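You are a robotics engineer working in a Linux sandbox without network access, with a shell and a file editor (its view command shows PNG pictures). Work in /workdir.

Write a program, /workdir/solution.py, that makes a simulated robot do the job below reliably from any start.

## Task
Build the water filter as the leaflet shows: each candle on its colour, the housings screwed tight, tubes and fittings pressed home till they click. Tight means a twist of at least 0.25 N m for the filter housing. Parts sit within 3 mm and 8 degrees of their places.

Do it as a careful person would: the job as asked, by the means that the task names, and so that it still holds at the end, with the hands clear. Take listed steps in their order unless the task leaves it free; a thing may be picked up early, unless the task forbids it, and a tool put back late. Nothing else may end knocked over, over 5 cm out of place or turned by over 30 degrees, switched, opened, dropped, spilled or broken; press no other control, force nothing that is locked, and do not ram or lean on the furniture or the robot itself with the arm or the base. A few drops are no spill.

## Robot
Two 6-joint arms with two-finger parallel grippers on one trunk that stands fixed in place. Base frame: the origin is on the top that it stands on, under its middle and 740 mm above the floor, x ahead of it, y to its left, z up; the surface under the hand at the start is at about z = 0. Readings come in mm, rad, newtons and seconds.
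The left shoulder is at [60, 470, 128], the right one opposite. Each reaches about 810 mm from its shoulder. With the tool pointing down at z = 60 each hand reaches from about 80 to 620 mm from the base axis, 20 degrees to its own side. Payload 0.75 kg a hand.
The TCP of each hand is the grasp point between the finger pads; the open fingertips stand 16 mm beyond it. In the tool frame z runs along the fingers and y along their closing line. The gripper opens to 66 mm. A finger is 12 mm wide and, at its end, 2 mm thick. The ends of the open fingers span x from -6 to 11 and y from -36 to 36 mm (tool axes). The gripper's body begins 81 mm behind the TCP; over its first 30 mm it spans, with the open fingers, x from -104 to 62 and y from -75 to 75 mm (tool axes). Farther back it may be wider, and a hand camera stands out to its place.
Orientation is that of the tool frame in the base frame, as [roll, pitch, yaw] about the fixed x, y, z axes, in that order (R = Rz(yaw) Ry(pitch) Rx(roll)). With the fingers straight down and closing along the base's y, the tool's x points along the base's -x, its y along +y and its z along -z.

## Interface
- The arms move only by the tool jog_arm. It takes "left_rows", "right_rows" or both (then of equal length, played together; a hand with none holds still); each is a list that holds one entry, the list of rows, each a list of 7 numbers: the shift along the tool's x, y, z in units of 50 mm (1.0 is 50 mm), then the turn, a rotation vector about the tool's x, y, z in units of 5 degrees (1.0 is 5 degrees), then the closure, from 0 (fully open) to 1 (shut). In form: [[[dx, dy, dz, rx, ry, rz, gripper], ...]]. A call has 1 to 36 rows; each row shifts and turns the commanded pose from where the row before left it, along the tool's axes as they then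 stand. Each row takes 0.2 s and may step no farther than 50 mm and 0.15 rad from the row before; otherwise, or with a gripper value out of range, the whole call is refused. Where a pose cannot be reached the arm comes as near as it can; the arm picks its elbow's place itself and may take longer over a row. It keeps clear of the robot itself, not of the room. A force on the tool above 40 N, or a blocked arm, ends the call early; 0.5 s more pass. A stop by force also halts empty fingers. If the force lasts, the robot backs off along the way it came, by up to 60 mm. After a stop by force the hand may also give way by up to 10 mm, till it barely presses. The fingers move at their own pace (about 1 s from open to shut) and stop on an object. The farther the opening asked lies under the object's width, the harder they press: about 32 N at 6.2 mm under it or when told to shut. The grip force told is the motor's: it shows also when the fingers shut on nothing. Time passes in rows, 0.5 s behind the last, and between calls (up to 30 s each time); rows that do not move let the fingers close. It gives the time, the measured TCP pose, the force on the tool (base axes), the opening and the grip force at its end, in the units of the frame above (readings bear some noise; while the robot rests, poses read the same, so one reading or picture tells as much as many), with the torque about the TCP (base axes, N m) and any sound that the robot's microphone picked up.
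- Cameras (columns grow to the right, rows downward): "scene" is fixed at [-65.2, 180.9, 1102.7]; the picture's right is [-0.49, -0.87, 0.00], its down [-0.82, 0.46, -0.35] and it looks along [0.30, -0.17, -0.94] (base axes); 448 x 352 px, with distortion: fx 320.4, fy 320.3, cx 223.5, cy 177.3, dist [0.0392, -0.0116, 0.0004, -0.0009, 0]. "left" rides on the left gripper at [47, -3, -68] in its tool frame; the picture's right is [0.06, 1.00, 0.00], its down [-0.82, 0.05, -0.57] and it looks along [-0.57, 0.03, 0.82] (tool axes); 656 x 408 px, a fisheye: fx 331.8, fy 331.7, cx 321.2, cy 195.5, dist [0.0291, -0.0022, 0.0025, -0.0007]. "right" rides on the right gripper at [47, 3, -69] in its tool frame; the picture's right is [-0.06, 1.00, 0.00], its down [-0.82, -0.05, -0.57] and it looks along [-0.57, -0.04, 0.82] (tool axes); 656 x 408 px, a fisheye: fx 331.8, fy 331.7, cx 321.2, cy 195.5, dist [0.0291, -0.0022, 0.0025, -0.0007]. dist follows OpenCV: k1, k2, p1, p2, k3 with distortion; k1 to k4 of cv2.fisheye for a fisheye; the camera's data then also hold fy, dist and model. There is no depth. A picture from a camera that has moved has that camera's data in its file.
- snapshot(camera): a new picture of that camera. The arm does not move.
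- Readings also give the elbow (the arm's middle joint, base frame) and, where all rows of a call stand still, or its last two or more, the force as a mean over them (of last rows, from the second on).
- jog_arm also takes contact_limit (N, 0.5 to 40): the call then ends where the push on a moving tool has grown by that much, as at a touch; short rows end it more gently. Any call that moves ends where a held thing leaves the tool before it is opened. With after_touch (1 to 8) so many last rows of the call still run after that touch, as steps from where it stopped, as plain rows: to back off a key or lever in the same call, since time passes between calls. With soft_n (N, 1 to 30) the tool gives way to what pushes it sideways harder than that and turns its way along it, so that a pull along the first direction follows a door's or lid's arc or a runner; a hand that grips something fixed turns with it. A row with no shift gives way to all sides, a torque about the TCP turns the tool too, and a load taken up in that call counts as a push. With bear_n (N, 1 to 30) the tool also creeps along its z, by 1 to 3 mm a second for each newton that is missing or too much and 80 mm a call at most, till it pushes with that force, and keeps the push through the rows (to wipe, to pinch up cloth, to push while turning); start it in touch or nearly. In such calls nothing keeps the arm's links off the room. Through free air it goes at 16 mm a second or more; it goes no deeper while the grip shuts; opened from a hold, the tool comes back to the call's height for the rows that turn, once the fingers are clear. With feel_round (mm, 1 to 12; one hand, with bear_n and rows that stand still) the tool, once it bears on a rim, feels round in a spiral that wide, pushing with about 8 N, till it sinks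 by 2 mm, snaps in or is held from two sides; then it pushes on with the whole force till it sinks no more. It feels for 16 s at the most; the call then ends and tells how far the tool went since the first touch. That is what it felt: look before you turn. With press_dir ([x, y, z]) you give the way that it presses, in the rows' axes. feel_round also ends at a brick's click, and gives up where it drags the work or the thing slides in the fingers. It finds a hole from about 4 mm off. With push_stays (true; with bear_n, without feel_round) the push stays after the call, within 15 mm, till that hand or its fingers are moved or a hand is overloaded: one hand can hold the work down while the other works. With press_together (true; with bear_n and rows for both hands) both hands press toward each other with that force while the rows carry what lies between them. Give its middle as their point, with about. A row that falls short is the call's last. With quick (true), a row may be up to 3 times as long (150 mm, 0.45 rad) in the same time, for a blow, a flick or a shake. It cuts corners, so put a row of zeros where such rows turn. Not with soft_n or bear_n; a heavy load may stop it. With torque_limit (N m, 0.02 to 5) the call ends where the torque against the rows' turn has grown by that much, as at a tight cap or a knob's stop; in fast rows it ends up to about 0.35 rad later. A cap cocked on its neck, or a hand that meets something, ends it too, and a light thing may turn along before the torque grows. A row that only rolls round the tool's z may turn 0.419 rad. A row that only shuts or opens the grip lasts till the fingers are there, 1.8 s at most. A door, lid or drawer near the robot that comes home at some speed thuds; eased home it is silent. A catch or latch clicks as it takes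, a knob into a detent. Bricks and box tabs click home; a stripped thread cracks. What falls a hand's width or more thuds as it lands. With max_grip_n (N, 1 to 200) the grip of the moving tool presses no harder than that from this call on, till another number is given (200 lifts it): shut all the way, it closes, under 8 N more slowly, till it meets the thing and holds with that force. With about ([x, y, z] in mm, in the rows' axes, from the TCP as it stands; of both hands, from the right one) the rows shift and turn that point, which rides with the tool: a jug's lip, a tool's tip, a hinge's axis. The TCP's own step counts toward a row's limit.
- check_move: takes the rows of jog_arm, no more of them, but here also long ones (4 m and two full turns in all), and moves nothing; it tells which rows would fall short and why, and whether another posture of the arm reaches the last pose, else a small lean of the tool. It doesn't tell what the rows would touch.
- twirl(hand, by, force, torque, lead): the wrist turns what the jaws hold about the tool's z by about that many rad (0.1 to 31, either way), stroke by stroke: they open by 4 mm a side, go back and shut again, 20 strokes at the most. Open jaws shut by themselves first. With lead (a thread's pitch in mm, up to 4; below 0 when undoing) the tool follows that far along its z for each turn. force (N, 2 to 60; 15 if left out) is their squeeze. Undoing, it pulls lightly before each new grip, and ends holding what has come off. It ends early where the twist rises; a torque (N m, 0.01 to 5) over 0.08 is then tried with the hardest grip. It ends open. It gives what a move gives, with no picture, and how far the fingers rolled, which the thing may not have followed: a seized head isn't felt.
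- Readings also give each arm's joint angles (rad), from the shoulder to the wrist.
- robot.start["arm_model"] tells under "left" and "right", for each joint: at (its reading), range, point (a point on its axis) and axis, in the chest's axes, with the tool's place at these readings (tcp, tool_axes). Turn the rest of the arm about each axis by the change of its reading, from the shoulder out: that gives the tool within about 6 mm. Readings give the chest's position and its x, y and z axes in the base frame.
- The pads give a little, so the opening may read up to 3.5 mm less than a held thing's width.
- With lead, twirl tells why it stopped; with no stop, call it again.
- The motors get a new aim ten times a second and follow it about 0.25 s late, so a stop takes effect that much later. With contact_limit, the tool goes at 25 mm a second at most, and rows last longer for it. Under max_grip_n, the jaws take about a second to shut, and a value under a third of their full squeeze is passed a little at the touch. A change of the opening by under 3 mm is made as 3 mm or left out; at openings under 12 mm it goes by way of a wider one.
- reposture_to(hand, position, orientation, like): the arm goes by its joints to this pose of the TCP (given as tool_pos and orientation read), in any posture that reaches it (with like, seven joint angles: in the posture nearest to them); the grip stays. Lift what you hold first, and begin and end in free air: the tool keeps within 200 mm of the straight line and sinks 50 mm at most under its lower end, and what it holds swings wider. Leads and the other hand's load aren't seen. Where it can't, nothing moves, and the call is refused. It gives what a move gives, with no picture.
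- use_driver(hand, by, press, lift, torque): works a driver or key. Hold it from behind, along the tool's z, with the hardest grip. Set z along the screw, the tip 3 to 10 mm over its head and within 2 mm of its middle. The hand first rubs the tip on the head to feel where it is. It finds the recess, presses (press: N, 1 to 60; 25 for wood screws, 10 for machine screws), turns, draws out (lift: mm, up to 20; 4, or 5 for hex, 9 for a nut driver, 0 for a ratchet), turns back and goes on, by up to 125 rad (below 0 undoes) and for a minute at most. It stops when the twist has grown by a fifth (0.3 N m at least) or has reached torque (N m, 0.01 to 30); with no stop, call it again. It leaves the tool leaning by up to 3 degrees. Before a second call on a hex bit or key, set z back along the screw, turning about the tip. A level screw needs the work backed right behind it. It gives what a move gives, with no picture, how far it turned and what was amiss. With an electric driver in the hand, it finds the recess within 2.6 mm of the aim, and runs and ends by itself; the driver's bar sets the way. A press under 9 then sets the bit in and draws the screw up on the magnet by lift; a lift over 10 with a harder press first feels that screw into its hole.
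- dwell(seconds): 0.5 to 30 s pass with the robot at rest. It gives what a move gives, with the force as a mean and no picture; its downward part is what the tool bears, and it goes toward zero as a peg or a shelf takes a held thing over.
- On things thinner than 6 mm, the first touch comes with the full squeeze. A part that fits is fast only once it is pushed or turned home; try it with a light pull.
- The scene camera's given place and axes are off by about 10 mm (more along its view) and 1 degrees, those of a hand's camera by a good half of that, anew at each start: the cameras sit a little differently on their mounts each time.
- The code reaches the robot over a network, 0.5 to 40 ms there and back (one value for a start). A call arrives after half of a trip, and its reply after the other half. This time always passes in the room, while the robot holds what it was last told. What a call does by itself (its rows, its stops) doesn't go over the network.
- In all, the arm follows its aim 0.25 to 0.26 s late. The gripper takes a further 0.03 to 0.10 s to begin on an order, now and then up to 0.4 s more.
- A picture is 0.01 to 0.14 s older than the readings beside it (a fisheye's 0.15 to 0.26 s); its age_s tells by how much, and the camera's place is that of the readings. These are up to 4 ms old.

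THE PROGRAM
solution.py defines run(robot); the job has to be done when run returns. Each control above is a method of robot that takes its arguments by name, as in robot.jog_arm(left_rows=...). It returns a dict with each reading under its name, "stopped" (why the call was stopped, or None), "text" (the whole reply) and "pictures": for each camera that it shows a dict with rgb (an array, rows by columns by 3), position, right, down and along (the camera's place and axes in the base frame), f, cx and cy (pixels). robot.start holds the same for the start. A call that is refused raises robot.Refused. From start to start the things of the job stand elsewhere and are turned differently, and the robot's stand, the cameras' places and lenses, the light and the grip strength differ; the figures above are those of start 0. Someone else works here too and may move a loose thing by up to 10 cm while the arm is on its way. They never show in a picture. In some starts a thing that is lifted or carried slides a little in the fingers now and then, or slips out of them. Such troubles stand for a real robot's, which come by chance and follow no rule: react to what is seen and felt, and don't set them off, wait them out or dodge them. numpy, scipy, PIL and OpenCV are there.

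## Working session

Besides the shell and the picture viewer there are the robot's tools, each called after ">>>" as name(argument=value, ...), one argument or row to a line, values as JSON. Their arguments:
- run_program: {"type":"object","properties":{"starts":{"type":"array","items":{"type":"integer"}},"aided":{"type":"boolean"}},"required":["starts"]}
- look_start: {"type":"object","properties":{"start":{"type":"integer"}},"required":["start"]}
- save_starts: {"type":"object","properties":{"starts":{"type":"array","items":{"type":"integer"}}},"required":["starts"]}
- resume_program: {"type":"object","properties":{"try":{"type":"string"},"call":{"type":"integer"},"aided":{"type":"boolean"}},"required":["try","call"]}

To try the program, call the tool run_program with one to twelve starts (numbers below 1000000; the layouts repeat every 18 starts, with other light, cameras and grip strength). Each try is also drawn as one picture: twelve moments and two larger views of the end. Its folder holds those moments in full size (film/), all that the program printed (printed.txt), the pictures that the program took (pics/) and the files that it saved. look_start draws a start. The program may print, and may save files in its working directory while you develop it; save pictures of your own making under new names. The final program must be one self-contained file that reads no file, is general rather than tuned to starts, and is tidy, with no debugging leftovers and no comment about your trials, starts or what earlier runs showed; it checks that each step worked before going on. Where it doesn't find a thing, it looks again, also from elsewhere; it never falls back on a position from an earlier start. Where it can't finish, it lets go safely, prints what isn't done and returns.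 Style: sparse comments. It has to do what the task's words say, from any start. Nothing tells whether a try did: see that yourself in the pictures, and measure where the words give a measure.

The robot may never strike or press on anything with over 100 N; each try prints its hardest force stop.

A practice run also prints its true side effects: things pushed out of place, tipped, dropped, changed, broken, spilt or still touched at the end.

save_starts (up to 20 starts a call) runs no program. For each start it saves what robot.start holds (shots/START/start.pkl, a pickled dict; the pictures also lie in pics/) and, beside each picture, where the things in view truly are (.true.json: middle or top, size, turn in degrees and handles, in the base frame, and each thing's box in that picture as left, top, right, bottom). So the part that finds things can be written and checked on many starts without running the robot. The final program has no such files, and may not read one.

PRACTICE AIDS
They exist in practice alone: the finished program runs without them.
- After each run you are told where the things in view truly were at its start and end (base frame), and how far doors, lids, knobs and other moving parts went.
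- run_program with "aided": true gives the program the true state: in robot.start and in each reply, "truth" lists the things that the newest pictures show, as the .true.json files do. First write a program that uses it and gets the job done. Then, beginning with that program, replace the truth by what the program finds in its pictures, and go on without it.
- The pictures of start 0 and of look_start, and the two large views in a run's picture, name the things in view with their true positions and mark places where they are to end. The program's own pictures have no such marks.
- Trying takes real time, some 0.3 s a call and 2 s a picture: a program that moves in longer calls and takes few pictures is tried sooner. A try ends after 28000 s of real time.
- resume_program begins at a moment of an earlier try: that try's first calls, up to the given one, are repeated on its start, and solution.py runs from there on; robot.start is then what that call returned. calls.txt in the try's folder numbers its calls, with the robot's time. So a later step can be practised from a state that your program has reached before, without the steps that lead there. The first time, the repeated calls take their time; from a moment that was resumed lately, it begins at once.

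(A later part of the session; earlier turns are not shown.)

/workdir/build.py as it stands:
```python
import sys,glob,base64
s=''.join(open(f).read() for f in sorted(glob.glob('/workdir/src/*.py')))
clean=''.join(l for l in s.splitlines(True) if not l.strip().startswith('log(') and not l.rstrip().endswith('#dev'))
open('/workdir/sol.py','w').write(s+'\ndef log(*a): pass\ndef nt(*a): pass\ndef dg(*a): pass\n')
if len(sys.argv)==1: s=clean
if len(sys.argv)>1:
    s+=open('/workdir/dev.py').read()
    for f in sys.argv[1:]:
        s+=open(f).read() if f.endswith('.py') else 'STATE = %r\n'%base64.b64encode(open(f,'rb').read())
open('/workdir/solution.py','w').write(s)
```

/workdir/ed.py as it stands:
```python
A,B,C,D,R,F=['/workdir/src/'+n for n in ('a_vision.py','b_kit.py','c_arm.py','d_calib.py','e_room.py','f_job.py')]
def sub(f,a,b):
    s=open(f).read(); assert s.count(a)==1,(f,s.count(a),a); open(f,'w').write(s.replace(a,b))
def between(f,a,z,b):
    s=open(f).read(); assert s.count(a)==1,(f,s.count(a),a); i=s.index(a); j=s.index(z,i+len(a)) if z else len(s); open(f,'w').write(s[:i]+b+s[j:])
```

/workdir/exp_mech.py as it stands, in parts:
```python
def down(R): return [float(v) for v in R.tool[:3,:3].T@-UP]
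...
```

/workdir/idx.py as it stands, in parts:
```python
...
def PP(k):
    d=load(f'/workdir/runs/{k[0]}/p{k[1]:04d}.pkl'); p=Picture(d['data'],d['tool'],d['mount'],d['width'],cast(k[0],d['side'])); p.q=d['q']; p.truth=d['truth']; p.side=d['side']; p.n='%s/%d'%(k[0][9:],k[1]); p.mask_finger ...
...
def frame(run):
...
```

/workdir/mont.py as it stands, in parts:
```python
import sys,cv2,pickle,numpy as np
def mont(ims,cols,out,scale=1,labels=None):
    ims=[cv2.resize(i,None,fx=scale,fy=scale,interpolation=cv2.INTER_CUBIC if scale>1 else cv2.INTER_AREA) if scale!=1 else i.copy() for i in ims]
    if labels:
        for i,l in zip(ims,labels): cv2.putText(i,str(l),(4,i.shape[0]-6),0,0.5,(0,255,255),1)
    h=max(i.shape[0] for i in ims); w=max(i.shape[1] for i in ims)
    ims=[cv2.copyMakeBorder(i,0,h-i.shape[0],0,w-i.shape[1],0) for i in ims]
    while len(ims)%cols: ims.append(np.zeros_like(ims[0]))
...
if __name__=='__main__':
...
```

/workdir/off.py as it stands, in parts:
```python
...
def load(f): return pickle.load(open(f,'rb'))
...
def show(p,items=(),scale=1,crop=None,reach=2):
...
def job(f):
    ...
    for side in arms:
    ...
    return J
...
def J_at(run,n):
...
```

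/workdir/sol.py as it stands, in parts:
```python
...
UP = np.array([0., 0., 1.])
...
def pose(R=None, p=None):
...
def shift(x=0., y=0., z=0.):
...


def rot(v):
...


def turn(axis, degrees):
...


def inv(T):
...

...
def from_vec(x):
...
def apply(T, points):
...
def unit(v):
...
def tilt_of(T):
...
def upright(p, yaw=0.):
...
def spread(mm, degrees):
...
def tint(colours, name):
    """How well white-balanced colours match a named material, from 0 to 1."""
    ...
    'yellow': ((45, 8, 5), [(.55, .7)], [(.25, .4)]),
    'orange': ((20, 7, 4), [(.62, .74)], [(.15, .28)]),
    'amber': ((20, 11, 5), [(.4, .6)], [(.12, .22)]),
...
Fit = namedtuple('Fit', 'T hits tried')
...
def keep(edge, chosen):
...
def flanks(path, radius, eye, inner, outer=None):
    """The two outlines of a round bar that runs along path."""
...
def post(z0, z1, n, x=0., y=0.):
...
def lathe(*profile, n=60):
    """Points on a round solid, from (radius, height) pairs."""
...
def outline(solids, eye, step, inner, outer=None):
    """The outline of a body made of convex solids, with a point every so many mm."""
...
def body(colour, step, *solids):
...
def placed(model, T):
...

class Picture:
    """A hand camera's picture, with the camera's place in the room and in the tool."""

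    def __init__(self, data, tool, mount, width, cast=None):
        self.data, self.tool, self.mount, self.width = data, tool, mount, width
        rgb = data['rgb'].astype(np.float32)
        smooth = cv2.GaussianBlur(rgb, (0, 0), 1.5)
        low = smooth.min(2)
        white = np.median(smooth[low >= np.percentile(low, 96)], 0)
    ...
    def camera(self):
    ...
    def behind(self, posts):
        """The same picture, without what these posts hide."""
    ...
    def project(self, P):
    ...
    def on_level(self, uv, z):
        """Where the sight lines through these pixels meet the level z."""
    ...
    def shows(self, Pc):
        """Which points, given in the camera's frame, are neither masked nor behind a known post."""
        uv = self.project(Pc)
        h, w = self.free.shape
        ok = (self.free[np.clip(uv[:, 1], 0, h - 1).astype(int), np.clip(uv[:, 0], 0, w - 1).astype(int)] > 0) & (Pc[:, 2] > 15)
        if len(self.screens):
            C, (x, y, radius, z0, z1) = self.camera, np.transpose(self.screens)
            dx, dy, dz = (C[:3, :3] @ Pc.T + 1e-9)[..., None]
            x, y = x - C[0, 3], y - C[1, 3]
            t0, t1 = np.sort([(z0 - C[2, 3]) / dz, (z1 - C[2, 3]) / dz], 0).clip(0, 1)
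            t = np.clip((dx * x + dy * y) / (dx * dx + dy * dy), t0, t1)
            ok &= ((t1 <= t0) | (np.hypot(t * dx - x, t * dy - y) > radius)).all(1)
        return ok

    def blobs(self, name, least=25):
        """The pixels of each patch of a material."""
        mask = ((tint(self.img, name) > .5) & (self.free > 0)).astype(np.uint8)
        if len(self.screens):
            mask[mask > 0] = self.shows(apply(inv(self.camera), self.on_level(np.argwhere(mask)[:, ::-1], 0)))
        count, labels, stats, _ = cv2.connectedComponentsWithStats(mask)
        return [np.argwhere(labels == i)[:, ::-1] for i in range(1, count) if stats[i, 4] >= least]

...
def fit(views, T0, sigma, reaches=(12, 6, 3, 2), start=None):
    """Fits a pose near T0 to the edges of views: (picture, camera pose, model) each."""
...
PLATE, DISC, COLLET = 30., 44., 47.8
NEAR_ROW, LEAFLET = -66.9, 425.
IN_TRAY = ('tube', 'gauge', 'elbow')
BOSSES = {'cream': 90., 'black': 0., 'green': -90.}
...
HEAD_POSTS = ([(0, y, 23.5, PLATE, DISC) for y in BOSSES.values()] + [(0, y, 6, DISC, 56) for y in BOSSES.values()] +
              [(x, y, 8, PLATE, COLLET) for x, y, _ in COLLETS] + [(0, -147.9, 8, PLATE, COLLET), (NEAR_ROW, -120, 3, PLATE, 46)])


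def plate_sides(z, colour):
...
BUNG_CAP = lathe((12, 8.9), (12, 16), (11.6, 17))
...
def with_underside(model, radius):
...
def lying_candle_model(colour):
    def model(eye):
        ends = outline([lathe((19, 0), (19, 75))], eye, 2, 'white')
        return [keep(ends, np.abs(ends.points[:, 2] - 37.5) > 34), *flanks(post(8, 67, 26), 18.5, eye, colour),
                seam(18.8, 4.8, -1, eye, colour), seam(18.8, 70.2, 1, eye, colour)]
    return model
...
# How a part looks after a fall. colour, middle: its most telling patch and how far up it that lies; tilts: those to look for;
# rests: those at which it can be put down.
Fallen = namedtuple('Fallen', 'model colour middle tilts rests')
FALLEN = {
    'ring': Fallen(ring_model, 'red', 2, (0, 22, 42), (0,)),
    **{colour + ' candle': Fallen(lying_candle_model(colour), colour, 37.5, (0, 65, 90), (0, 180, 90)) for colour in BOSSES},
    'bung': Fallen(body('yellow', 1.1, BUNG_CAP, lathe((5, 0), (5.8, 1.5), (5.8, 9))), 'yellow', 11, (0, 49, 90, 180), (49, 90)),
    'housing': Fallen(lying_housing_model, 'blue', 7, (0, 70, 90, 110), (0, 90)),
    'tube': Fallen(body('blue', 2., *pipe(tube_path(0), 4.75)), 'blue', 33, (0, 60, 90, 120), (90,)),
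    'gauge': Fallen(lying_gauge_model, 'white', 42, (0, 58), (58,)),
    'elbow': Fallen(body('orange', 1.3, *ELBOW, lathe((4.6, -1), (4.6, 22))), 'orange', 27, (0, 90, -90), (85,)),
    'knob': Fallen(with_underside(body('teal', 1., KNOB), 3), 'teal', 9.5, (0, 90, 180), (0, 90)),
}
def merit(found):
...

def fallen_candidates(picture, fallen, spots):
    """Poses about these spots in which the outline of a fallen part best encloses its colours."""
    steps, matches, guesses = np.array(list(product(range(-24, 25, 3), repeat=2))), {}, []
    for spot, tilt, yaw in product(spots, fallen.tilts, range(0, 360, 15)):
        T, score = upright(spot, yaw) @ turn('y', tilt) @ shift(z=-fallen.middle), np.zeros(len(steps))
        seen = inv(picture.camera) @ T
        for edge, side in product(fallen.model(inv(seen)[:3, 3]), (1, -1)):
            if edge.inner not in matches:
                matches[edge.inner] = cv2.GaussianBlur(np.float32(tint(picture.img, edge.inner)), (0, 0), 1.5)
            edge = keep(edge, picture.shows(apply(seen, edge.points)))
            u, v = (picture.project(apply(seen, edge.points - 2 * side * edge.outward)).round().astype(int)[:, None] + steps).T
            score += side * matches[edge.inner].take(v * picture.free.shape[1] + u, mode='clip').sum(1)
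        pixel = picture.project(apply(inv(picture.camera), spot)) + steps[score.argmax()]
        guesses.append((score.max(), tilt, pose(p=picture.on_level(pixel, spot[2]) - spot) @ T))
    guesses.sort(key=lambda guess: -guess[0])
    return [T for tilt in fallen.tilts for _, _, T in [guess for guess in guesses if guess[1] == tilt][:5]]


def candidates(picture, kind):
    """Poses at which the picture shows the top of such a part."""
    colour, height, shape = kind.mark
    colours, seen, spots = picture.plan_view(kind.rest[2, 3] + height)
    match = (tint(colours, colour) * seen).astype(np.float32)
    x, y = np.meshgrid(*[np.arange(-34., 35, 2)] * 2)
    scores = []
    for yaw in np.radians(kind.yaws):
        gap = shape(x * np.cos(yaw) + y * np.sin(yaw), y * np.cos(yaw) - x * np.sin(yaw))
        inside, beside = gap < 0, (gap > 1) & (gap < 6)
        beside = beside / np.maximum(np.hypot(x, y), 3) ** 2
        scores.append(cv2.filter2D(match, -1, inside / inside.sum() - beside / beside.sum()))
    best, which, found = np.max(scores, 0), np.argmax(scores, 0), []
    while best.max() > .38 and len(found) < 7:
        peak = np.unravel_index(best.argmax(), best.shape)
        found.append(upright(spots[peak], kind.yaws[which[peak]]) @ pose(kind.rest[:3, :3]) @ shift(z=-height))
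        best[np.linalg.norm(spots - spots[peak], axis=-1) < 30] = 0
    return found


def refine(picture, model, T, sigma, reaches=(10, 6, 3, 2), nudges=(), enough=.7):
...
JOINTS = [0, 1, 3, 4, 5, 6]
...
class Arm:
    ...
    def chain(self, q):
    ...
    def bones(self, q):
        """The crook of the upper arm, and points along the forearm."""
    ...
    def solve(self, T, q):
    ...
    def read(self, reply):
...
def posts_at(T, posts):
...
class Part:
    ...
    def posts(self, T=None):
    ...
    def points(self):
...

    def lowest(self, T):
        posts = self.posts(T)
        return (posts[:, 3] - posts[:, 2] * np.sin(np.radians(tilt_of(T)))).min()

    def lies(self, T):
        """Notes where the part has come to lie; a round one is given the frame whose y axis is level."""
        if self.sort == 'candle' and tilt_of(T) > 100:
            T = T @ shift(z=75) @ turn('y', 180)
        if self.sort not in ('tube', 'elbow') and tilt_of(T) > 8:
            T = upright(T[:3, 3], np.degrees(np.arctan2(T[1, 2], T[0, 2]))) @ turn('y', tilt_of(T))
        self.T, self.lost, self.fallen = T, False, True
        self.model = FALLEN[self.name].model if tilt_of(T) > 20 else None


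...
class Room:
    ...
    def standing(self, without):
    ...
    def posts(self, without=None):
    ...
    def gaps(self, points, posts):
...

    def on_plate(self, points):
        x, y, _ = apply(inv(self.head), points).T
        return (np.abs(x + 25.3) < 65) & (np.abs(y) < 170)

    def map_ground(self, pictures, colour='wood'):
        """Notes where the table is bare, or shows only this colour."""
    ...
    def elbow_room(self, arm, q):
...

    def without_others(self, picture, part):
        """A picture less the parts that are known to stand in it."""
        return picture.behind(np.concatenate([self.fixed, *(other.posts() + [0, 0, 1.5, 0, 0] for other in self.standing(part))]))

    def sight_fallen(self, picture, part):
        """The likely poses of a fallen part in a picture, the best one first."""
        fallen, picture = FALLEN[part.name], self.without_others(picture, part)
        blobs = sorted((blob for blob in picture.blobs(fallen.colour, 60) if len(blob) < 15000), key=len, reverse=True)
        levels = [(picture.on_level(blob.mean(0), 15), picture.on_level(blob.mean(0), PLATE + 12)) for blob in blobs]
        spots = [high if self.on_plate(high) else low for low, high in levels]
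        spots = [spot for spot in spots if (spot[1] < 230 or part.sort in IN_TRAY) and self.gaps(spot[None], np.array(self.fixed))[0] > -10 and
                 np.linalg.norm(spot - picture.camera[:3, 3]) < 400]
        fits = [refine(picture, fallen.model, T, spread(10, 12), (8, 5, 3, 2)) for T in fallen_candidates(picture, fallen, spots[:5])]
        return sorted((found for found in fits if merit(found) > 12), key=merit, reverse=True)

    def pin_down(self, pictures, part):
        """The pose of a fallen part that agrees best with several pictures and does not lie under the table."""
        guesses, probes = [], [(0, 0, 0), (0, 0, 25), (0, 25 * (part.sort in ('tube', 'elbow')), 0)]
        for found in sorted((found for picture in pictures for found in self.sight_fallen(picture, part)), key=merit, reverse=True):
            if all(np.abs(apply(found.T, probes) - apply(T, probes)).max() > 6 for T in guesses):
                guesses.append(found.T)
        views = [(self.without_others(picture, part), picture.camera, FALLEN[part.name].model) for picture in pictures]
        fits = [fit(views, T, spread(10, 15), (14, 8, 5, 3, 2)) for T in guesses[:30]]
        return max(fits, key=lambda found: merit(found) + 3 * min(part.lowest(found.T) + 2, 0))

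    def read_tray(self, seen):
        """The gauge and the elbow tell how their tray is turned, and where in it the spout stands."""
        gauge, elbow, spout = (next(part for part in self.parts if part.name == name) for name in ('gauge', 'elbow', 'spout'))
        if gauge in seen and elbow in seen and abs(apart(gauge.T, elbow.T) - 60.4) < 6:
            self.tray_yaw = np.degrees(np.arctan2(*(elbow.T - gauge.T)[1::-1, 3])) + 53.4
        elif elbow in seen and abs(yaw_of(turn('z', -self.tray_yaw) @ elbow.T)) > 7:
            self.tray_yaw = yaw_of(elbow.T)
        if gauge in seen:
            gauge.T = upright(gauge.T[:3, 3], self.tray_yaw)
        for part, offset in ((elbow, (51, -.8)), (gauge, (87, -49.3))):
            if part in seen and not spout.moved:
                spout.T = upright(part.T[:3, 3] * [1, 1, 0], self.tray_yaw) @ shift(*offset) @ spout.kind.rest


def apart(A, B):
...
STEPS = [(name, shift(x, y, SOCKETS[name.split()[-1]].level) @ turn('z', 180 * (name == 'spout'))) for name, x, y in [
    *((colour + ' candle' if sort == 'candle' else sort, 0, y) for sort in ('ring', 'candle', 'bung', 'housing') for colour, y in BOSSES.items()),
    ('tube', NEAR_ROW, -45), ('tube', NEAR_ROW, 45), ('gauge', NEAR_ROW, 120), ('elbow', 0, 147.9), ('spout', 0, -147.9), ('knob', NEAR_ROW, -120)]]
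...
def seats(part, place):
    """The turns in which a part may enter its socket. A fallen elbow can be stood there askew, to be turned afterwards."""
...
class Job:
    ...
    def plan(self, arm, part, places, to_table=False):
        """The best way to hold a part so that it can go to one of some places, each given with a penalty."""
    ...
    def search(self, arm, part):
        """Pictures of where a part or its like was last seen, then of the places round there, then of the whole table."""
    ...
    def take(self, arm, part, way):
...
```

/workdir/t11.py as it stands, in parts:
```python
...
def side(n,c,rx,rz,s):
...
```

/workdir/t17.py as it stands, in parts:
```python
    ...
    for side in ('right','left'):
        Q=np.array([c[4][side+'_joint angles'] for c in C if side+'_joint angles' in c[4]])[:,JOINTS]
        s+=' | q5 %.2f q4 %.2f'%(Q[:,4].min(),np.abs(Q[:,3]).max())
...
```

```bash
cd /workdir && cat ed.py && cat > e2.py <<'EOF'
from ed import *
# ---- vision
sub(A,"""        if len(self.screens):
            C, (x, y, radius, z0, z1) = self.camera, np.transpose(self.screens)
            dx, dy, dz = (C[:3, :3] @ Pc.T + 1e-9)[..., None]
            x, y = x - C[0, 3], y - C[1, 3]
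            t0, t1 = np.sort([(z0 - C[2, 3]) / dz, (z1 - C[2, 3]) / dz], 0).clip(0, 1)
            t = np.clip((dx * x + dy * y) / (dx * dx + dy * dy), t0, t1)
            ok &= ((t1 <= t0) | (np.hypot(t * dx - x, t * dy - y) > radius)).all(1)
        return ok
""","""        return ok & in_sight(self.camera[:3, 3], apply(self.camera, Pc), self.screens) if len(self.screens) else ok
""")
sub(A,"class Picture:","""def in_sight(eye, points, posts):
    x, y, radius, z0, z1 = (np.array(posts) - [*eye[:2], 0, eye[2], eye[2]]).T
    dx, dy, dz = (points - eye + 1e-9).T[..., None]
    t0, t1 = np.sort([z0 / dz, z1 / dz], 0).clip(0, 1)
    t = np.clip((dx * x + dy * y) / (dx * dx + dy * dy), t0, t1)
    return ((t1 <= t0) | (np.hypot(t * dx - x, t * dy - y) > radius)).all(1)


class Picture:""")
sub(A,"    'orange': ((20","    'ochre': ((45, 8, 5), [(.6, .75)], [(.05, .1)]),\n    'orange': ((20")
# ---- kit
sub(B,"""(NEAR_ROW, -120, 3, PLATE, 46)])
""","""(NEAR_ROW, -120, 3, PLATE, 46)])
PLATE_POSTS = [(x, y, 24, -9, PLATE - 3) for x in (-68, -25, 18) for y in np.linspace(-148, 148, 11)]
""")
sub(B,"""    'bung': Fallen(body('yellow', 1.1, BUNG_CAP, lathe((5, 0), (5.8, 1.5), (5.8, 9))), 'yellow', 11, (0, 49, 90, 180), (49, 90)),""",
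"""    'bung': Fallen(with_underside(body('ochre', 1.1, BUNG_CAP, lathe((5.8, 0), (5.8, 9))), 5.8), 'yellow', 11, (0, 49, 90, 180), (49, 90, 180)),""")
sub(B,"'white', 42, (0, 58), (58,))","'white', 42, (0, 58, 90), (58, 90))")
sub(B,"(0, 90, -90), (85,))","(0, 90, -90), (90,))")
sub(B,"(0, 90, 180), (0, 90)),","(0, 90, 180), (0, 90, 180)),")
sub(B,"# rests: those at which it can be put down.","# rests: those at which it lies still on level ground.")
# ---- room
between(R,"    def without_others(self","    def sight_fallen","""    def without_others(self, picture, part):
        \"\"\"A picture less the things that are known to stand in it.\"\"\"
        others = [other.posts() + [0, 0, 1.5, 0, 0] for other in self.standing(part)]
        return picture.behind(np.concatenate([self.fixed, posts_at(self.head, PLATE_POSTS), *others]))

""")
sub(R,"""        return sorted((found for found in fits if merit(found) > 12), key=merit, reverse=True)
""","""        others = [other.middle(other.T) for other in self.standing(part) if other.name == part.name]
        fits = [found for found in fits if merit(found) > 12 and all(apart(part.middle(found.T), other) > 16 for other in others)]
        return sorted(fits, key=merit, reverse=True)

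    def at_rest(self, part, T):
        \"\"\"The pose nearest to T in which a part lies still on the table or on the head.\"\"\"
        axis, rests = (T[:3, 0], (0, 180)) if part.sort in FLAT else (T[:3, 2], FALLEN[part.name].rests)
        middle, change = part.middle(T), min(np.radians(rests) - np.arccos(axis[2].clip(-1, 1)), key=abs)
        T = middle @ pose(rot(change * unit(np.cross(UP, axis)))) @ inv(middle) @ T
        return shift(z=PLATE * self.on_plate(middle[:3, 3]) - part.lowest(T)) @ T
""")
between(R,"    def pin_down(","    def read_tray","""    def pin_down(self, pictures, part):
        \"\"\"The pose of a fallen part that agrees best with several pictures; one in which it lies still counts for more.\"\"\"
        model, guesses, probes, fits = FALLEN[part.name].model, [], [(0, 0, 0), (0, 0, 25), (0, 25 * (part.sort in FLAT), 0)], []
        for found in sorted((found for picture in pictures for found in self.sight_fallen(picture, part)), key=merit, reverse=True):
            if all(np.abs(apply(found.T, probes) - apply(T, probes)).max() > 6 for T in guesses):
                guesses.append(found.T)
        pictures = [self.without_others(picture, part) for picture in pictures]
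        for T in guesses[:20]:
            free = fit([(picture, picture.camera, model) for picture in pictures], T, spread(10, 15), (14, 8, 5, 3, 2))
            T = self.at_rest(part, free.T)
            local = inv(part.middle(T)) @ T
            views = [(picture, picture.camera, placed(model, local)) for picture in pictures]
            still = fit(views, part.middle(T), spread((8, 8, .3), (.05, .05, 15)), (10, 5, 3, 2))
            fits += [(merit(free) + 6 * min(part.lowest(free.T) + 2, 0), free), (merit(still) + .3 * still.hits, still._replace(T=still.T @ local))]
        return max(fits, key=lambda scored: scored[0])[1]

""")
sub(R,"""    def lowest(self, T):""","""    def middle(self, T):
        return pose(p=apply(T, self.points()).mean(0))

    def lowest(self, T):""")
sub(R,"if self.sort not in ('tube', 'elbow') and","if self.sort not in FLAT and")
sub(B,"IN_TRAY = ('tube', 'gauge', 'elbow')","IN_TRAY, FLAT = ('tube', 'gauge', 'elbow'), ('tube', 'elbow')")
EOF
python3 e2.py && python3 build.py exp.py && cat > bed.py <<'EOF'
from idx import *
import sys,time
Arm.may_go=lambda a,T:True
E=[];seen=set()
for e in load('ev029.pkl'):
    k=(e['run'],e['name'],*np.round((np.array(e['t']['centre']) if e['t'] else e['p'])[:2]/(6 if e['t'] else 40)))
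    if k not in seen and e['name'].split()[-1] in sys.argv[1].split(',') and (e['t'] or e['name'] in('knob','gauge')): seen.add(k); E.append(e)
def setup(e):
    J=J_at(e['run'],e['ns'][0]); R=J.room
    ps=[p for p in R.parts if p.name==e['name'] and not p.done]
    if e['name']!='bung': ps.sort(key=lambda p:np.inf if p.T is None else np.linalg.norm(p.T[:3,3]-J.right.points[1]))
    return J,ps[0]
def case(e):
    J,part=setup(e); R=J.room; name=e['name']; t=e['t']; run=e['run']
    t0=time.time(); ps=[PP((run,n)) for n in e['ns']]; M=FALLEN[name].model
    k=2 if name in('bung','knob') else 1.5 if name in('elbow','gauge') else .8
    try: f=R.pin_down(ps,part)
    except ValueError: return '%s none'%ps[-1].n,None
    c=part.middle(f.T)[:3,3]
    s='%s %.2f>%.2f/%d t%.0f>%.0f'%(ps[-1].n,e['hits']/e['tried'],f.hits/max(f.tried,1),f.tried,e['tilt'],tilt_of(f.T))+('(%d)'%t['tilt'] if t else '')+' z%.0f'%part.lowest(f.T)
    im=cv2.resize(show(ps[1],[(f.T,M)],k,(c,64/k)),(128,128))
    if len(sys.argv)>2:
        R.map_ground(ps,FALLEN[name].colour); part.lies(f.T); place=dict(STEPS)[name]
        a=min([J.right]+[J.left]*(part.sort in IN_TRAY),key=lambda a:np.linalg.norm(c-a.points[1])) if name!='elbow' else J.left
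        w=J.plan(a,part,seats(part,place)); s+=' %s %.0f'%(a.side[0],w.effort)
        if w.effort>40: w=J.plan(a,part,J.rests(a,part),True); s+='/%.0f'%w.effort
    return s,im
if __name__=='__main__':
    from multiprocessing import Pool
    t0=time.time(); out=Pool(2).map(case,E,1)
    print(' | '.join(s for s,_ in out),'%.0fs each'%((time.time()-t0)*2/len(E)))
    mont([im for _,im in out if im is not None],10,'v/a.png')
EOF
OMP_NUM_THREADS=1 python3 bed.py bung
```

```text
A,B,C,D,R,F=['/workdir/src/'+n for n in ('a_vision.py','b_kit.py','c_arm.py','d_calib.py','e_room.py','f_job.py')]
def sub(f,a,b):
    s=open(f).read(); assert s.count(a)==1,(f,s.count(a),a); open(f,'w').write(s.replace(a,b))
def between(f,a,z,b):
    s=open(f).read(); assert s.count(a)==1,(f,s.count(a),a); i=s.index(a); j=s.index(z,i+len(a)) if z else len(s); open(f,'w').write(s[:i]+b+s[j:])
49/808 0.19>0.19/122 t59>49(1) z0 | 50/722 0.65>0.31/286 t179>84(0) z54 | 50/752 0.83>0.73/312 t89>90(90) z-0 | 50/782 0.96>0.92/286 t50>49(50) z-1 | 50/819 none | 53/603 0.85>0.43/326 t2>180(0) z0 | 53/660 0.66>0.53/283 t13>9(0) z4 | 53/704 0.64>0.60/208 t23>49(0) z-0 | 53/741 none | 53/778 none | 53/853 0.58>0.48/288 t90>90(90) z-0 | 53/883 0.47>0.51/330 t27>180(180) z0 | 53/954 0.64>0.52/224 t38>49(14) z0 | 54/696 0.58>0.45/267 t51>138(0) z3 | 55/500 0.62>0.57/207 t89>90(90) z-0 | 55/555 0.58>0.55/284 t162>49(49) z-0 | 55/584 0.55>0.38/286 t60>49(0) z0 | 55/654 0.78>0.61/62 t89>45(90) z3 | 55/717 0.65>0.57/283 t4>5(0) z4 | 56/511 0.52>0.68/171 t48>49(49) z-0 | 56/544 0.94>0.94/283 t51>49(50) z-1 | 57/577 0.65>0.69/284 t44>4(0) z2 | 57/655 0.75>0.65/147 t97>180(180) z-0 | 57/673 0.56>0.56/208 t47>49(49) z-0 | 57/909 0.77>0.69/272 t62>180(180) z0 | 58/575 0.99>0.90/73 t96>73(180) z1 | 58/587 0.56>0.49/281 t48>49(49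) z-0 | 58/620 0.59>0.49/285 t45>49(50) z-0 | 58/740 0.49>0.43/291 t91>90(90) z-0 | 58/778 0.52>0.53/232 t162>23(180) z22 | 60/459 0.75>0.70/310 t91>90(90) z-0 | 60/491 0.94>0.89/287 t49>49(49) z-1 | 60/550 0.57>0.68/249 t168>180(180) z-0 | 60/794 0.94>0.85/256 t88>88(90) z-2 | 60/901 0.93>0.92/290 t49>49(50) z-1 3s each
```

```bash
cd /workdir && cat > e3.py <<'EOF'
from ed import *
between(R,"        pictures = [self.without_others(picture, part) for picture in pictures]\n","    def read_tray","""        pictures = [self.without_others(picture, part) for picture in pictures]

        def fitted(T, sigma):
            local = inv(part.middle(T)) @ T
            views = [(picture, picture.camera, placed(model, local)) for picture in pictures]
            T = fit(views, part.middle(T), sigma, (14, 8, 5, 4)).T
            return Fit(T @ local, *np.sum([fit([view], T, spread(1, .01), (5, 3, 2))[1:] for view in views], 0))

        for T in guesses[:20]:
            free = fitted(T, spread(10, 15))
            still = fitted(self.at_rest(part, free.T), spread((8, 8, .3), (.05, .05, 15)))
            fits += [(merit(free) + 6 * min(part.lowest(free.T) + 2, 0), free), (merit(still) + .2 * still.hits, still)]
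        return max(fits, key=lambda scored: scored[0])[1]

""")
EOF
python3 e3.py && python3 build.py exp.py && python3 - <<'EOF'
s=open('/workdir/bed.py').read()
s=s.replace("    return J,ps[0]","    for p in ps[1:]:\n        if p.lost or p.fallen or p.T is not None and np.linalg.norm(p.T[:2,3]-e['p'][:2])<25: p.T=None\n    for p in R.parts:\n        if p.done and not p.fitted: p.T=None\n    return J,ps[0]")
s=s.replace("(e['t'] or e['name']","(e['t'] and (e['t']['tilt']>5 or e['t']['foot_top_z'][0]<2) or e['name']")
open('/workdir/bed.py','w').write(s)
EOF
OMP_NUM_THREADS=1 python3 bed.py bung,knob,gauge
```

```text
49/1560 0.83>0.78/515 t91>90 z-1 | 49/1605 0.40>0.83/461 t52>90 z-2 | 49/1626 0.78>0.73/465 t91>90 z-2 | 50/752 0.83>0.84/311 t89>90(90) z-0 | 50/782 0.96>0.97/284 t50>49(50) z-1 | 50/819 none | 50/1488 0.71>0.78/498 t2>2(0) z3 | 50/1641 0.70>0.80/414 t90>90 z0 | 50/1700 0.63>0.67/357 t87>90 z-1 | 52/1619 0.31>0.52/215 t78>90 z0 | 53/704 0.64>0.69/217 t23>49(0) z0 | 53/741 none | 53/778 none | 53/853 0.58>0.70/288 t90>90(90) z-1 | 53/883 0.47>0.71/329 t27>180(180) z0 | 53/954 0.64>0.61/227 t38>49(14) z0 | 53/1633 0.44>0.29/124 t88>90 z30 | 53/1699 none | 53/1856 none | 53/2160 0.40>0.63/279 t92>90 z1 | 53/2172 0.49>0.60/283 t86>90 z1 | 54/1256 0.05>0.08/445 t54>58 z0 | 54/1289 0.44>0.74/288 t90>90(90) z-1 | 55/500 0.62>0.77/218 t89>90(90) z0 | 55/555 0.58>0.95/286 t162>49(49) z-0 | 55/584 0.55>0.51/287 t60>49(0) z-0 | 55/654 0.78>0.62/61 t89>49(90) z0 | 55/2083 0.47>0.80/389 t88>90 z30 | 55/2120 0.56>0.71/367 t12>0 z1 | 56/511 0.52>0.75/171 t48>49(49) z-1 | 56/544 0.94>0.97/283 t51>49(50) z-1 | 56/1518 0.70>0.77/465 t164>161 z-2 | 56/1590 0.59>0.72/360 t90>90 z0 | 57/655 0.75>0.77/144 t97>180(180) z-0 | 57/673 0.56>0.75/208 t47>49(49) z-1 | 57/909 0.77>0.78/272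 t62>180(180) z0 | 57/1533 0.71>0.71/365 t21>21 z-9 | 58/575 0.99>0.84/273 t96>49(180) z-1 | 58/587 0.56>0.84/276 t48>49(49) z-1 | 58/620 0.59>0.78/286 t45>49(50) z-1 | 58/740 0.49>0.76/289 t91>90(90) z-0 | 58/778 0.52>0.54/363 t162>180(180) z30 | 60/459 0.75>0.72/310 t91>90(90) z-0 | 60/491 0.94>0.90/285 t49>49(49) z-1 | 60/550 0.57>0.71/248 t168>180(180) z-0 | 60/794 0.94>0.83/256 t88>90(90) z-1 | 60/901 0.93>0.90/287 t49>49(50) z-1 4s each
```

View /workdir/v/a.png

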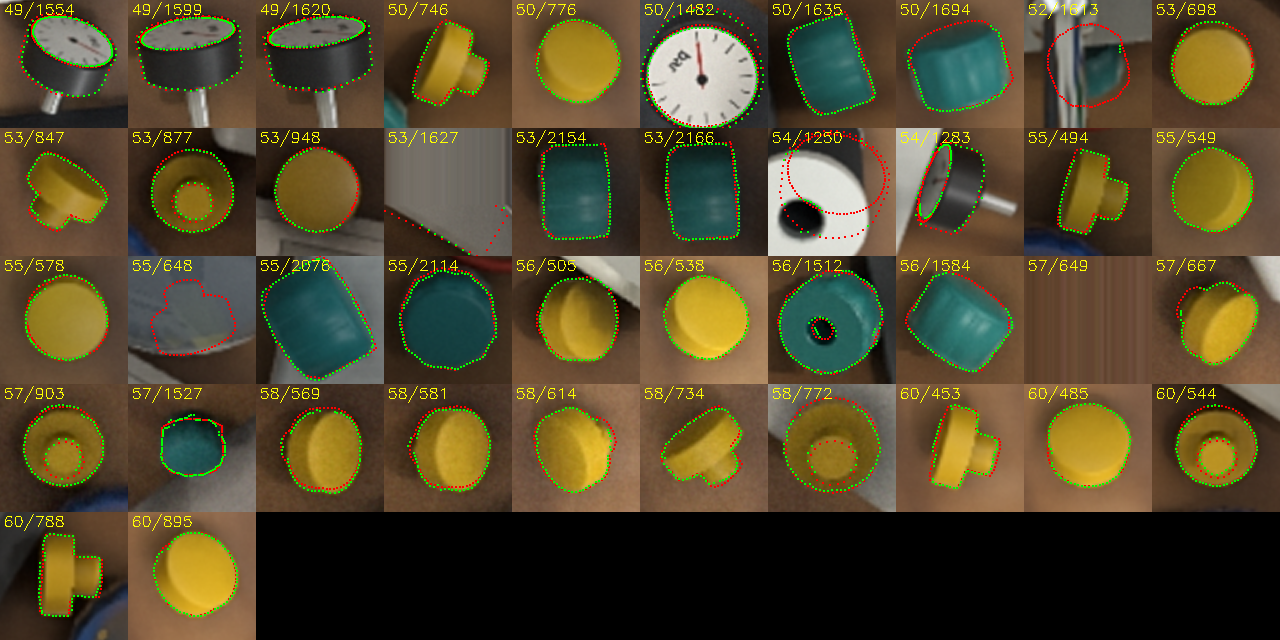

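```bash
cd /workdir && cat > e4.py <<'EOF'
from ed import *
sub(A,"def blobs(self, name, least=25):\n        \"\"\"The pixels of each patch of a material.\"\"\"","def blobs(self, name, least=25, level=0.):\n        \"\"\"The pixels of each patch of a material that could lie at a level.\"\"\"")
sub(A,"self.on_level(np.argwhere(mask)[:, ::-1], 0)","self.on_level(np.argwhere(mask)[:, ::-1], level)")
sub(R,"picture.blobs(fallen.colour, 60)","picture.blobs(fallen.colour, 60, PLATE)")
sub(B,"(0, 49, 90, 180), (49, 90, 180))","(0, 49, 90, 180), (0, 49, 90, 180))")
sub(B,"""        ends = outline([lathe((19, 0), (19, 75))], eye, 2, 'white')
        return [keep(ends, np.abs(ends.points[:, 2] - 37.5) > 34), *flanks(post(8, 67, 26), 18.5, eye, colour),
""","""        ends = outline([lathe((19, 0), (19, 75))], eye, 2, None)
        return [keep(ends, np.abs(ends.points[:, 2] - 37.5) > 34), *flanks(post(8, 67, 26), 18.5, eye, colour),
""")
EOF
python3 e4.py && python3 build.py exp.py && OMP_NUM_THREADS=1 python3 bed.py candle,elbow,ring p
```

```text
49/327 0.68>0.83/457 t34>34(35) z-1 r 7 | 50/255 0.69>0.79/387 t49>49(130) z-1 r 57/25 | 50/284 0.64>0.94/480 t1>0(180) z-1 r 4 | 50/374 0.73>0.83/394 t15>15(15) z-1 r 12 | 50/435 0.65>0.84/475 t90>90(90) z-1 r 122/49 | 51/404 0.66>0.94/528 t90>90(90) z-1 r inf/62 | 51/438 0.64>0.95/560 t90>90(90) z-0 r 20 | 52/303 0.57>0.85/401 t90>90(90) z0 r 142/59 | 52/336 0.34>0.22/429 t90>90(90) z0 r 34 | 52/1303 0.48>0.55/294 t8>8(90) z-13 l 6 | 53/174 0.49>0.73/480 t18>17(19) z32 r 13 | 53/243 0.52>0.81/556 t90>90(90) z-0 r inf/58 | 53/288 0.38>0.80/543 t3>0(180) z0 r 1 | 53/539 0.54>0.35/223 t13>90(14) z0 r 228/163 | 53/2024 0.46>0.59/398 t78>90(90) z0 l 149/51 | 53/2085 0.49>0.59/402 t81>90(90) z-0 l 156/51 | 54/162 0.57>0.84/480 t22>22(22) z31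 r 13 | 54/261 0.59>0.75/480 t89>90(90) z-1 r inf/27 | 54/312 0.39>0.83/555 t1>0(180) z0 r 1 | 54/1545 0.59>0.72/392 t88>90(90) z-1 l 169/51 | 54/1578 0.61>0.68/397 t82>90(90) z-0 l 53/51 | 54/1628 0.57>0.65/407 t67>67(55) z29 l 84/85 | 55/1883 0.55>0.65/361 t92>90(90) z-0 l inf/66 | 55/1938 0.71>0.83/411 t96>90(90) z-1 l 254/55 | 55/1967 0.64>0.75/398 t92>90(90) z-0 l 174/60 | 56/91 0.56>0.70/404 t59>59(60) z-0 r inf/inf | 56/279 0.73>0.84/468 t59>59(121) z-0 r 7 | 56/336 0.65>0.88/273 t90>90(90) z-0 r inf/215 | 56/388 0.70>0.91/391 t64>64(65) z-1 r 8 | 56/449 none | 56/1374 0.64>0.78/348 t91>91(90) z19 l inf/72 | 56/1403 0.70>0.75/399 t86>90(90) z-1 l 84/83 | 57/231 0.46>0.77/374 t5>0(0) z0 r 5 | 58/333 0.50>0.91/553 t88>90(90) z1 r 241/64 | 58/1381 0.67>0.72/289 t90>90(90) z-0 l 72/61 | 58/1414 0.60>0.66/403 t81>90(90) z-0 l 50/50 | 58/1489 0.61>0.63/397 t85>90(90) z-1 l 52/50 | 58/1545 0.61>0.70/393 t82>90(90) z-0 l 57/50 | 59/94 0.69>0.87/434 t62>62(63) z-1 r 13 | 59/197 0.69>0.94/480 t31>31(31) z1 r 7 | 59/356 0.62>0.91/551 t90>90(90) z-1 r 157/50 | 59/387 0.73>0.96/558 t90>90(90) z0 r 19 | 59/408 0.65>0.93/562 t90>90(90) z0 r 15 | 60/154 0.67>0.81/480 t21>21(21) z29 r 18 | 60/299 0.59>0.87/471 t91>90(90) z-0 r inf/56 | 60/328 0.85>0.89/564 t91>90(90) z0 r 24 7s each
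```

```bash
cd /workdir && cat > t18.py <<'EOF'
import sys; want=sys.argv[1:]; sys.argv=['','none']
from bed import *
ims=[]
for e in load('ev029.pkl'):
    if '%s/%d'%(e['run'][-2:],e['ns'][-1]) in want:
        J,part=setup(e); R=J.room; ps=[PP((e['run'],n)) for n in e['ns']]; M=FALLEN[e['name']].model
        try: it=[(R.pin_down(ps,part).T,M)]
        except ValueError: it=[]
        c=apply(frame(e['run']),e['t']['centre']); print(c,e['t']['tilt'],e['p'])
        for p in (ps*2)[:4]: ims.append(show(R.without_others(p,part),it,1,(c,100)))
mont(ims,4,'v/a.png')
EOF
OMP_NUM_THREADS=1 python3 t18.py 52/336 53/539 56/449 52/1303
```

```text
[ 386.25 -485.54   18.  ] 90 [ 427.46 -483.92   19.4 ]
[326.03  21.68  15.  ] 90 [324.76  16.18 -12.31]
[ 353.85 -211.8    65.  ] 14 [ 347.59 -212.25   28.91]
[376.33 -45.1   38.  ] 0 [377.9  -44.98  -0.32]
```

View /workdir/v/a.png

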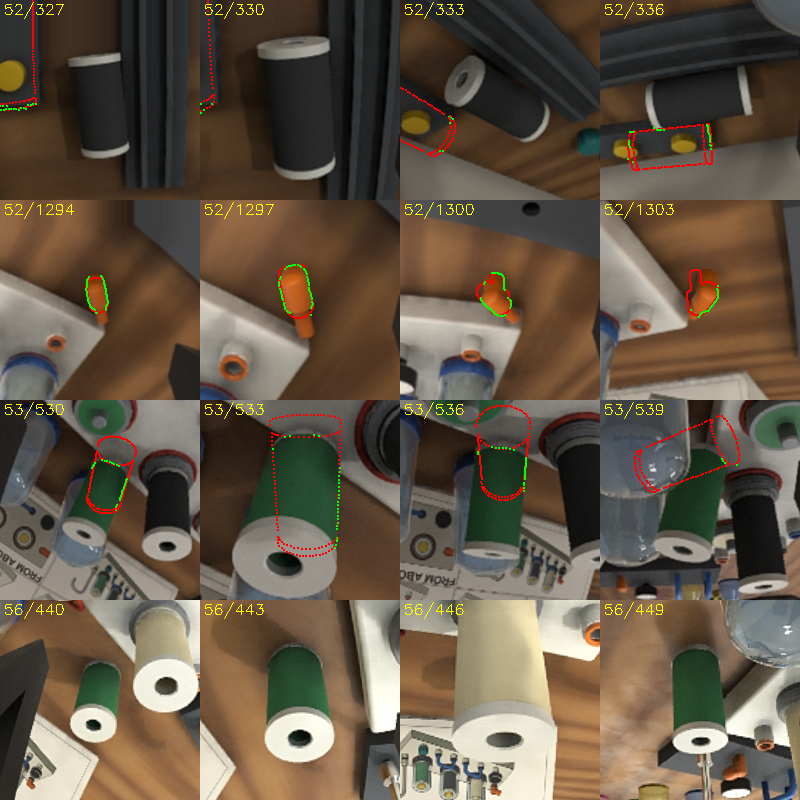

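```bash
cd /workdir && cat > e5.py <<'EOF'
from ed import *
between(B,"def fallen_candidates(","def candidates(",'''def fallen_candidates(picture, fallen, tilt, spots):
    """Poses about these spots in which the outline of a fallen part best encloses its colours."""
    steps, matches, guesses = np.array(list(product(range(-24, 25, 3), repeat=2))), {}, []
    for spot, yaw in product(spots, range(0, 360, 15)):
        T, score = upright(spot, yaw) @ turn('y', tilt) @ shift(z=-fallen.middle), np.zeros(len(steps))
        seen = inv(picture.camera) @ T
        for edge, side in product(fallen.model(inv(seen)[:3, 3]), (1, -1)):
            if edge.inner not in matches:
                matches[edge.inner] = cv2.GaussianBlur(np.float32(tint(picture.img, edge.inner)), (0, 0), 1.5)
            edge = keep(edge, picture.shows(apply(seen, edge.points)))
            u, v = (picture.project(apply(seen, edge.points - 2 * side * edge.outward)).round().astype(int)[:, None] + steps).T
            score += side * matches[edge.inner].take(v * picture.free.shape[1] + u, mode='clip').sum(1)
        pixel = picture.project(apply(inv(picture.camera), spot)) + steps[score.argmax()]
        guesses.append((score.max(), pose(p=picture.on_level(pixel, spot[2]) - spot) @ T))
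    return [T for _, T in sorted(guesses, key=lambda guess: -guess[0])[:6]]


''')
between(R,"    def sight_fallen(","    def at_rest",'''    def may_lie(self, part, spot):
        ours = spot[1] < 230 or part.sort in IN_TRAY
        return ours and self.gaps(spot[None], np.array(self.fixed))[0] > -10

    def sight_fallen(self, picture, part):
        """The likely poses of a fallen part in a picture, the best one first."""
        fallen, picture, guesses = FALLEN[part.name], self.without_others(picture, part), [part.T] * (part.T is not None)
        blobs = sorted((blob for blob in picture.blobs(fallen.colour, 60, PLATE) if len(blob) < 15000), key=len, reverse=True)
        for tilt in fallen.tilts:
            height = -part.lowest(turn('y', tilt) @ shift(z=-fallen.middle))
            spots = [(picture.on_level(blob.mean(0), ground + height), ground) for blob in blobs for ground in (0, PLATE)]
            spots = [spot for spot, ground in spots if self.on_plate(spot, ground - 10) == (ground > 0) and self.may_lie(part, spot)]
            guesses += fallen_candidates(picture, fallen, tilt, [spot for spot in spots if apart(pose(p=spot), picture.camera) < 300][:6])
        fits = [refine(picture, fallen.model, T, spread(10, 12), (8, 5, 3, 2)) for T in guesses]
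        others = [other.middle(other.T) for other in self.standing(part) if other.name == part.name]
        fits = [found for found in fits if merit(found) > 12 and all(apart(part.middle(found.T), other) > 16 for other in others)]
        return sorted(fits, key=merit, reverse=True)

''')
sub(R,"""    def on_plate(self, points):
        x, y, _ = apply(inv(self.head), points).T
        return (np.abs(x + 25.3) < 65) & (np.abs(y) < 170)""","""    def on_plate(self, points, margin=0.):
        x, y, _ = apply(inv(self.head), points).T
        return (np.abs(x + 25.3) < 65 + margin) & (np.abs(y) < 170 + margin)""")
EOF
python3 e5.py && python3 build.py exp.py && sed -i 's/^    return J,ps\[0\]/    ps[0].T=None\n    return J,ps[0]/' bed.py && OMP_NUM_THREADS=1 python3 bed.py candle,bung,tube,housing | tr '|' '\n' | python3 -c "
import sys,re
L=sys.stdin.read().split('\n');n=0
for l in L:
    m=re.search(r'>(\S+)/(\d+) t\d+>(\d+)\((\d+)\)',l)
    if m and float(m[1])>.55 and min(abs(int(m[3])-int(m[4])),abs(180-int(m[3])-int(m[4])))<10: n+=1
    else: print(l)
print(n,'good')"
```

```text
 49/931 0.73>0.77/558 t91>90(0) z-1 
 49/1179 0.64>0.67/536 t70>70(0) z-1 
 52/336 0.34>0.21/421 t90>79(90) z19 
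 53/704 0.64>0.69/218 t23>49(0) z0 
 53/778 0.49>0.52/181 t81>90(90) z30 
 53/954 0.64>0.62/225 t38>49(14) z0 
 55/584 0.55>0.55/285 t60>0(0) z-0 
 55/654 0.78>0.62/63 t89>49(90) z0 
 55/1108 0.56>0.27/273 t0>90(0) z0 
 56/673 0.26>0.88/321 t81>80(0) z20 
 58/575 0.99>0.80/276 t96>49(180) z-1 
 58/778 0.52>0.53/364 t162>180(180) z30 

73 good
```

```bash
cd /workdir && cat > t16.py <<'EOF'
from off import *
def replay(run,n):
    J=J_at(run,n); C=load('runs/%s/calls.pkl'%run); i=next(i for i,c in enumerate(C) if c[0]==n); c=C[i]; side=list(c[3])[0].split('_')[0]; a=getattr(J,side)
    q=np.array(C[i-1][4][side+'_joint angles'])[JOINTS]; T=a.chain(q)[0]; print(run,n,c[1:3])
    for k,r in enumerate(c[3][side+'_rows'][0][:16]):
        T=T@from_vec(np.array(r[:6])*spread(50,5)); q=a.solve(T,q)
        if k%2==0: print(k+1,T[:3,3].round(),q,'%.0f'%J.room.elbow_room(a,q),a.bones(q)[0].round())
replay('029_start56',1543)
J=job('runs/028_start43/s0061.pkl')
print([(c[0],c[2],round(r)) for c in load('runs/028_start43/calls.pkl') if 'right_joint angles' in c[4] and (r:=J.room.elbow_room(J.right,np.array(c[4]['right_joint angles'])[JOINTS]))<-5])
EOF
OMP_NUM_THREADS=1 python3 t16.py; python3 -c "
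import cv2;im=cv2.imread('/workdir/runs/029_start56/film/10_2212s.png');print(im.shape);cv2.imwrite('/workdir/v/a.png',cv2.resize(im,None,fx=640/im.shape[1],fy=640/im.shape[1]))"
```

```text
029_start56 1543 ('drive', 'travel')
1 [ 377. -383.  161.] [ 0.26 -0.05  1.85  0.01  1.38 -0.1 ] 103 [  45. -474.  427.]
3 [ 377. -382.  233.] [ 0.26 -0.08  1.64  0.01  1.61 -0.1 ] 102 [  37. -476.  427.]
5 [ 378. -382.  305.] [ 0.27 -0.05  1.37  0.01  1.85 -0.09] 103 [  45. -474.  427.]
7 [ 332. -376.  310.] [ 0.41 -0.29  1.61 -0.12  1.7   0.17] 76 [ -19. -504.  415.]
9 [ 295. -378.  306.] [ 0.56 -0.51  1.83 -0.23  1.55  0.44] 35 [ -65. -548.  389.]
11 [ 272. -383.  299.] [ 0.67 -0.68  2.   -0.33  1.44  0.65] -3 [ -88. -587.  361.]
13 [ 274. -383.  218.] [ 0.67 -0.71  2.28 -0.35  1.2   0.73] -6 [ -94. -590.  356.]
15 [ 276. -384.  137.] [ 0.66 -0.64  2.52 -0.42  0.93  0.85] 3 [ -83. -581.  367.]
[(35, 'move', -5), (36, '_dlook', -5), (944, 'move', -15)]
(400, 640, 3)
```

View /workdir/v/a.png

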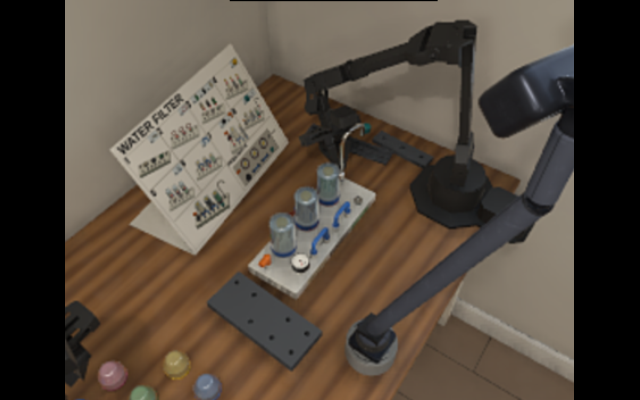

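```bash
cd /workdir && cat > t17.py <<'EOF'
from off import *
out=[]
for d in sorted(glob.glob('runs/02[789]_start*')):
    if not glob.glob(d+'/calls.pkl'): continue
    C=load(d+'/calls.pkl'); J=job(sorted(glob.glob(d+'/s0*.pkl'))[0]); a=J.right; best=[]
    W=J.room.wall; dh=-apply(inv(W),J.room.head[:3,3])[0]
    for c in C:
        if 'right_joint angles' in c[4]:
            q=np.array(c[4]['right_joint angles'])[JOINTS]
            if q[1]<-.3: b=a.bones(q)[0]; best.append((-apply(inv(W),b)[0]-38*abs(np.cos(q[0])),c[0],q[0],q[1]))
    out.append('%s d%.0f %.0f #%d %.2f %.2f'%(d[-2:],dh,*min(best)))
print(' | '.join(out))
EOF
OMP_NUM_THREADS=1 python3 t17.py
```

```text
37 d437 24 #35 1.07 -0.44 | 38 d441 14 #35 1.06 -0.45 | 39 d437 13 #782 0.95 -0.56 | 40 d440 16 #35 1.05 -0.44 | 41 d440 25 #35 1.05 -0.45 | 42 d442 36 #35 1.06 -0.45 | 43 d440 9 #944 1.12 -0.47 | 44 d441 21 #35 1.06 -0.45 | 45 d440 25 #36 1.06 -0.45 | 46 d439 29 #35 1.07 -0.45 | 47 d439 31 #900 1.26 -0.46 | 48 d438 12 #860 0.79 -0.57 | 49 d442 16 #1938 1.16 -0.51 | 50 d441 3 #1410 1.17 -0.50 | 51 d440 9 #957 1.33 -0.56 | 52 d438 23 #1620 0.74 -0.56 | 53 d440 18 #301 0.71 -0.68 | 54 d438 23 #35 1.05 -0.45 | 55 d437 17 #1643 2.40 -0.52 | 56 d440 19 #1564 0.63 -0.64 | 57 d438 14 #1265 1.06 -0.53 | 58 d440 2 #1246 1.49 -0.48 | 59 d441 -0 #1025 1.17 -0.52 | 60 d442 21 #670 0.71 -0.70
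```

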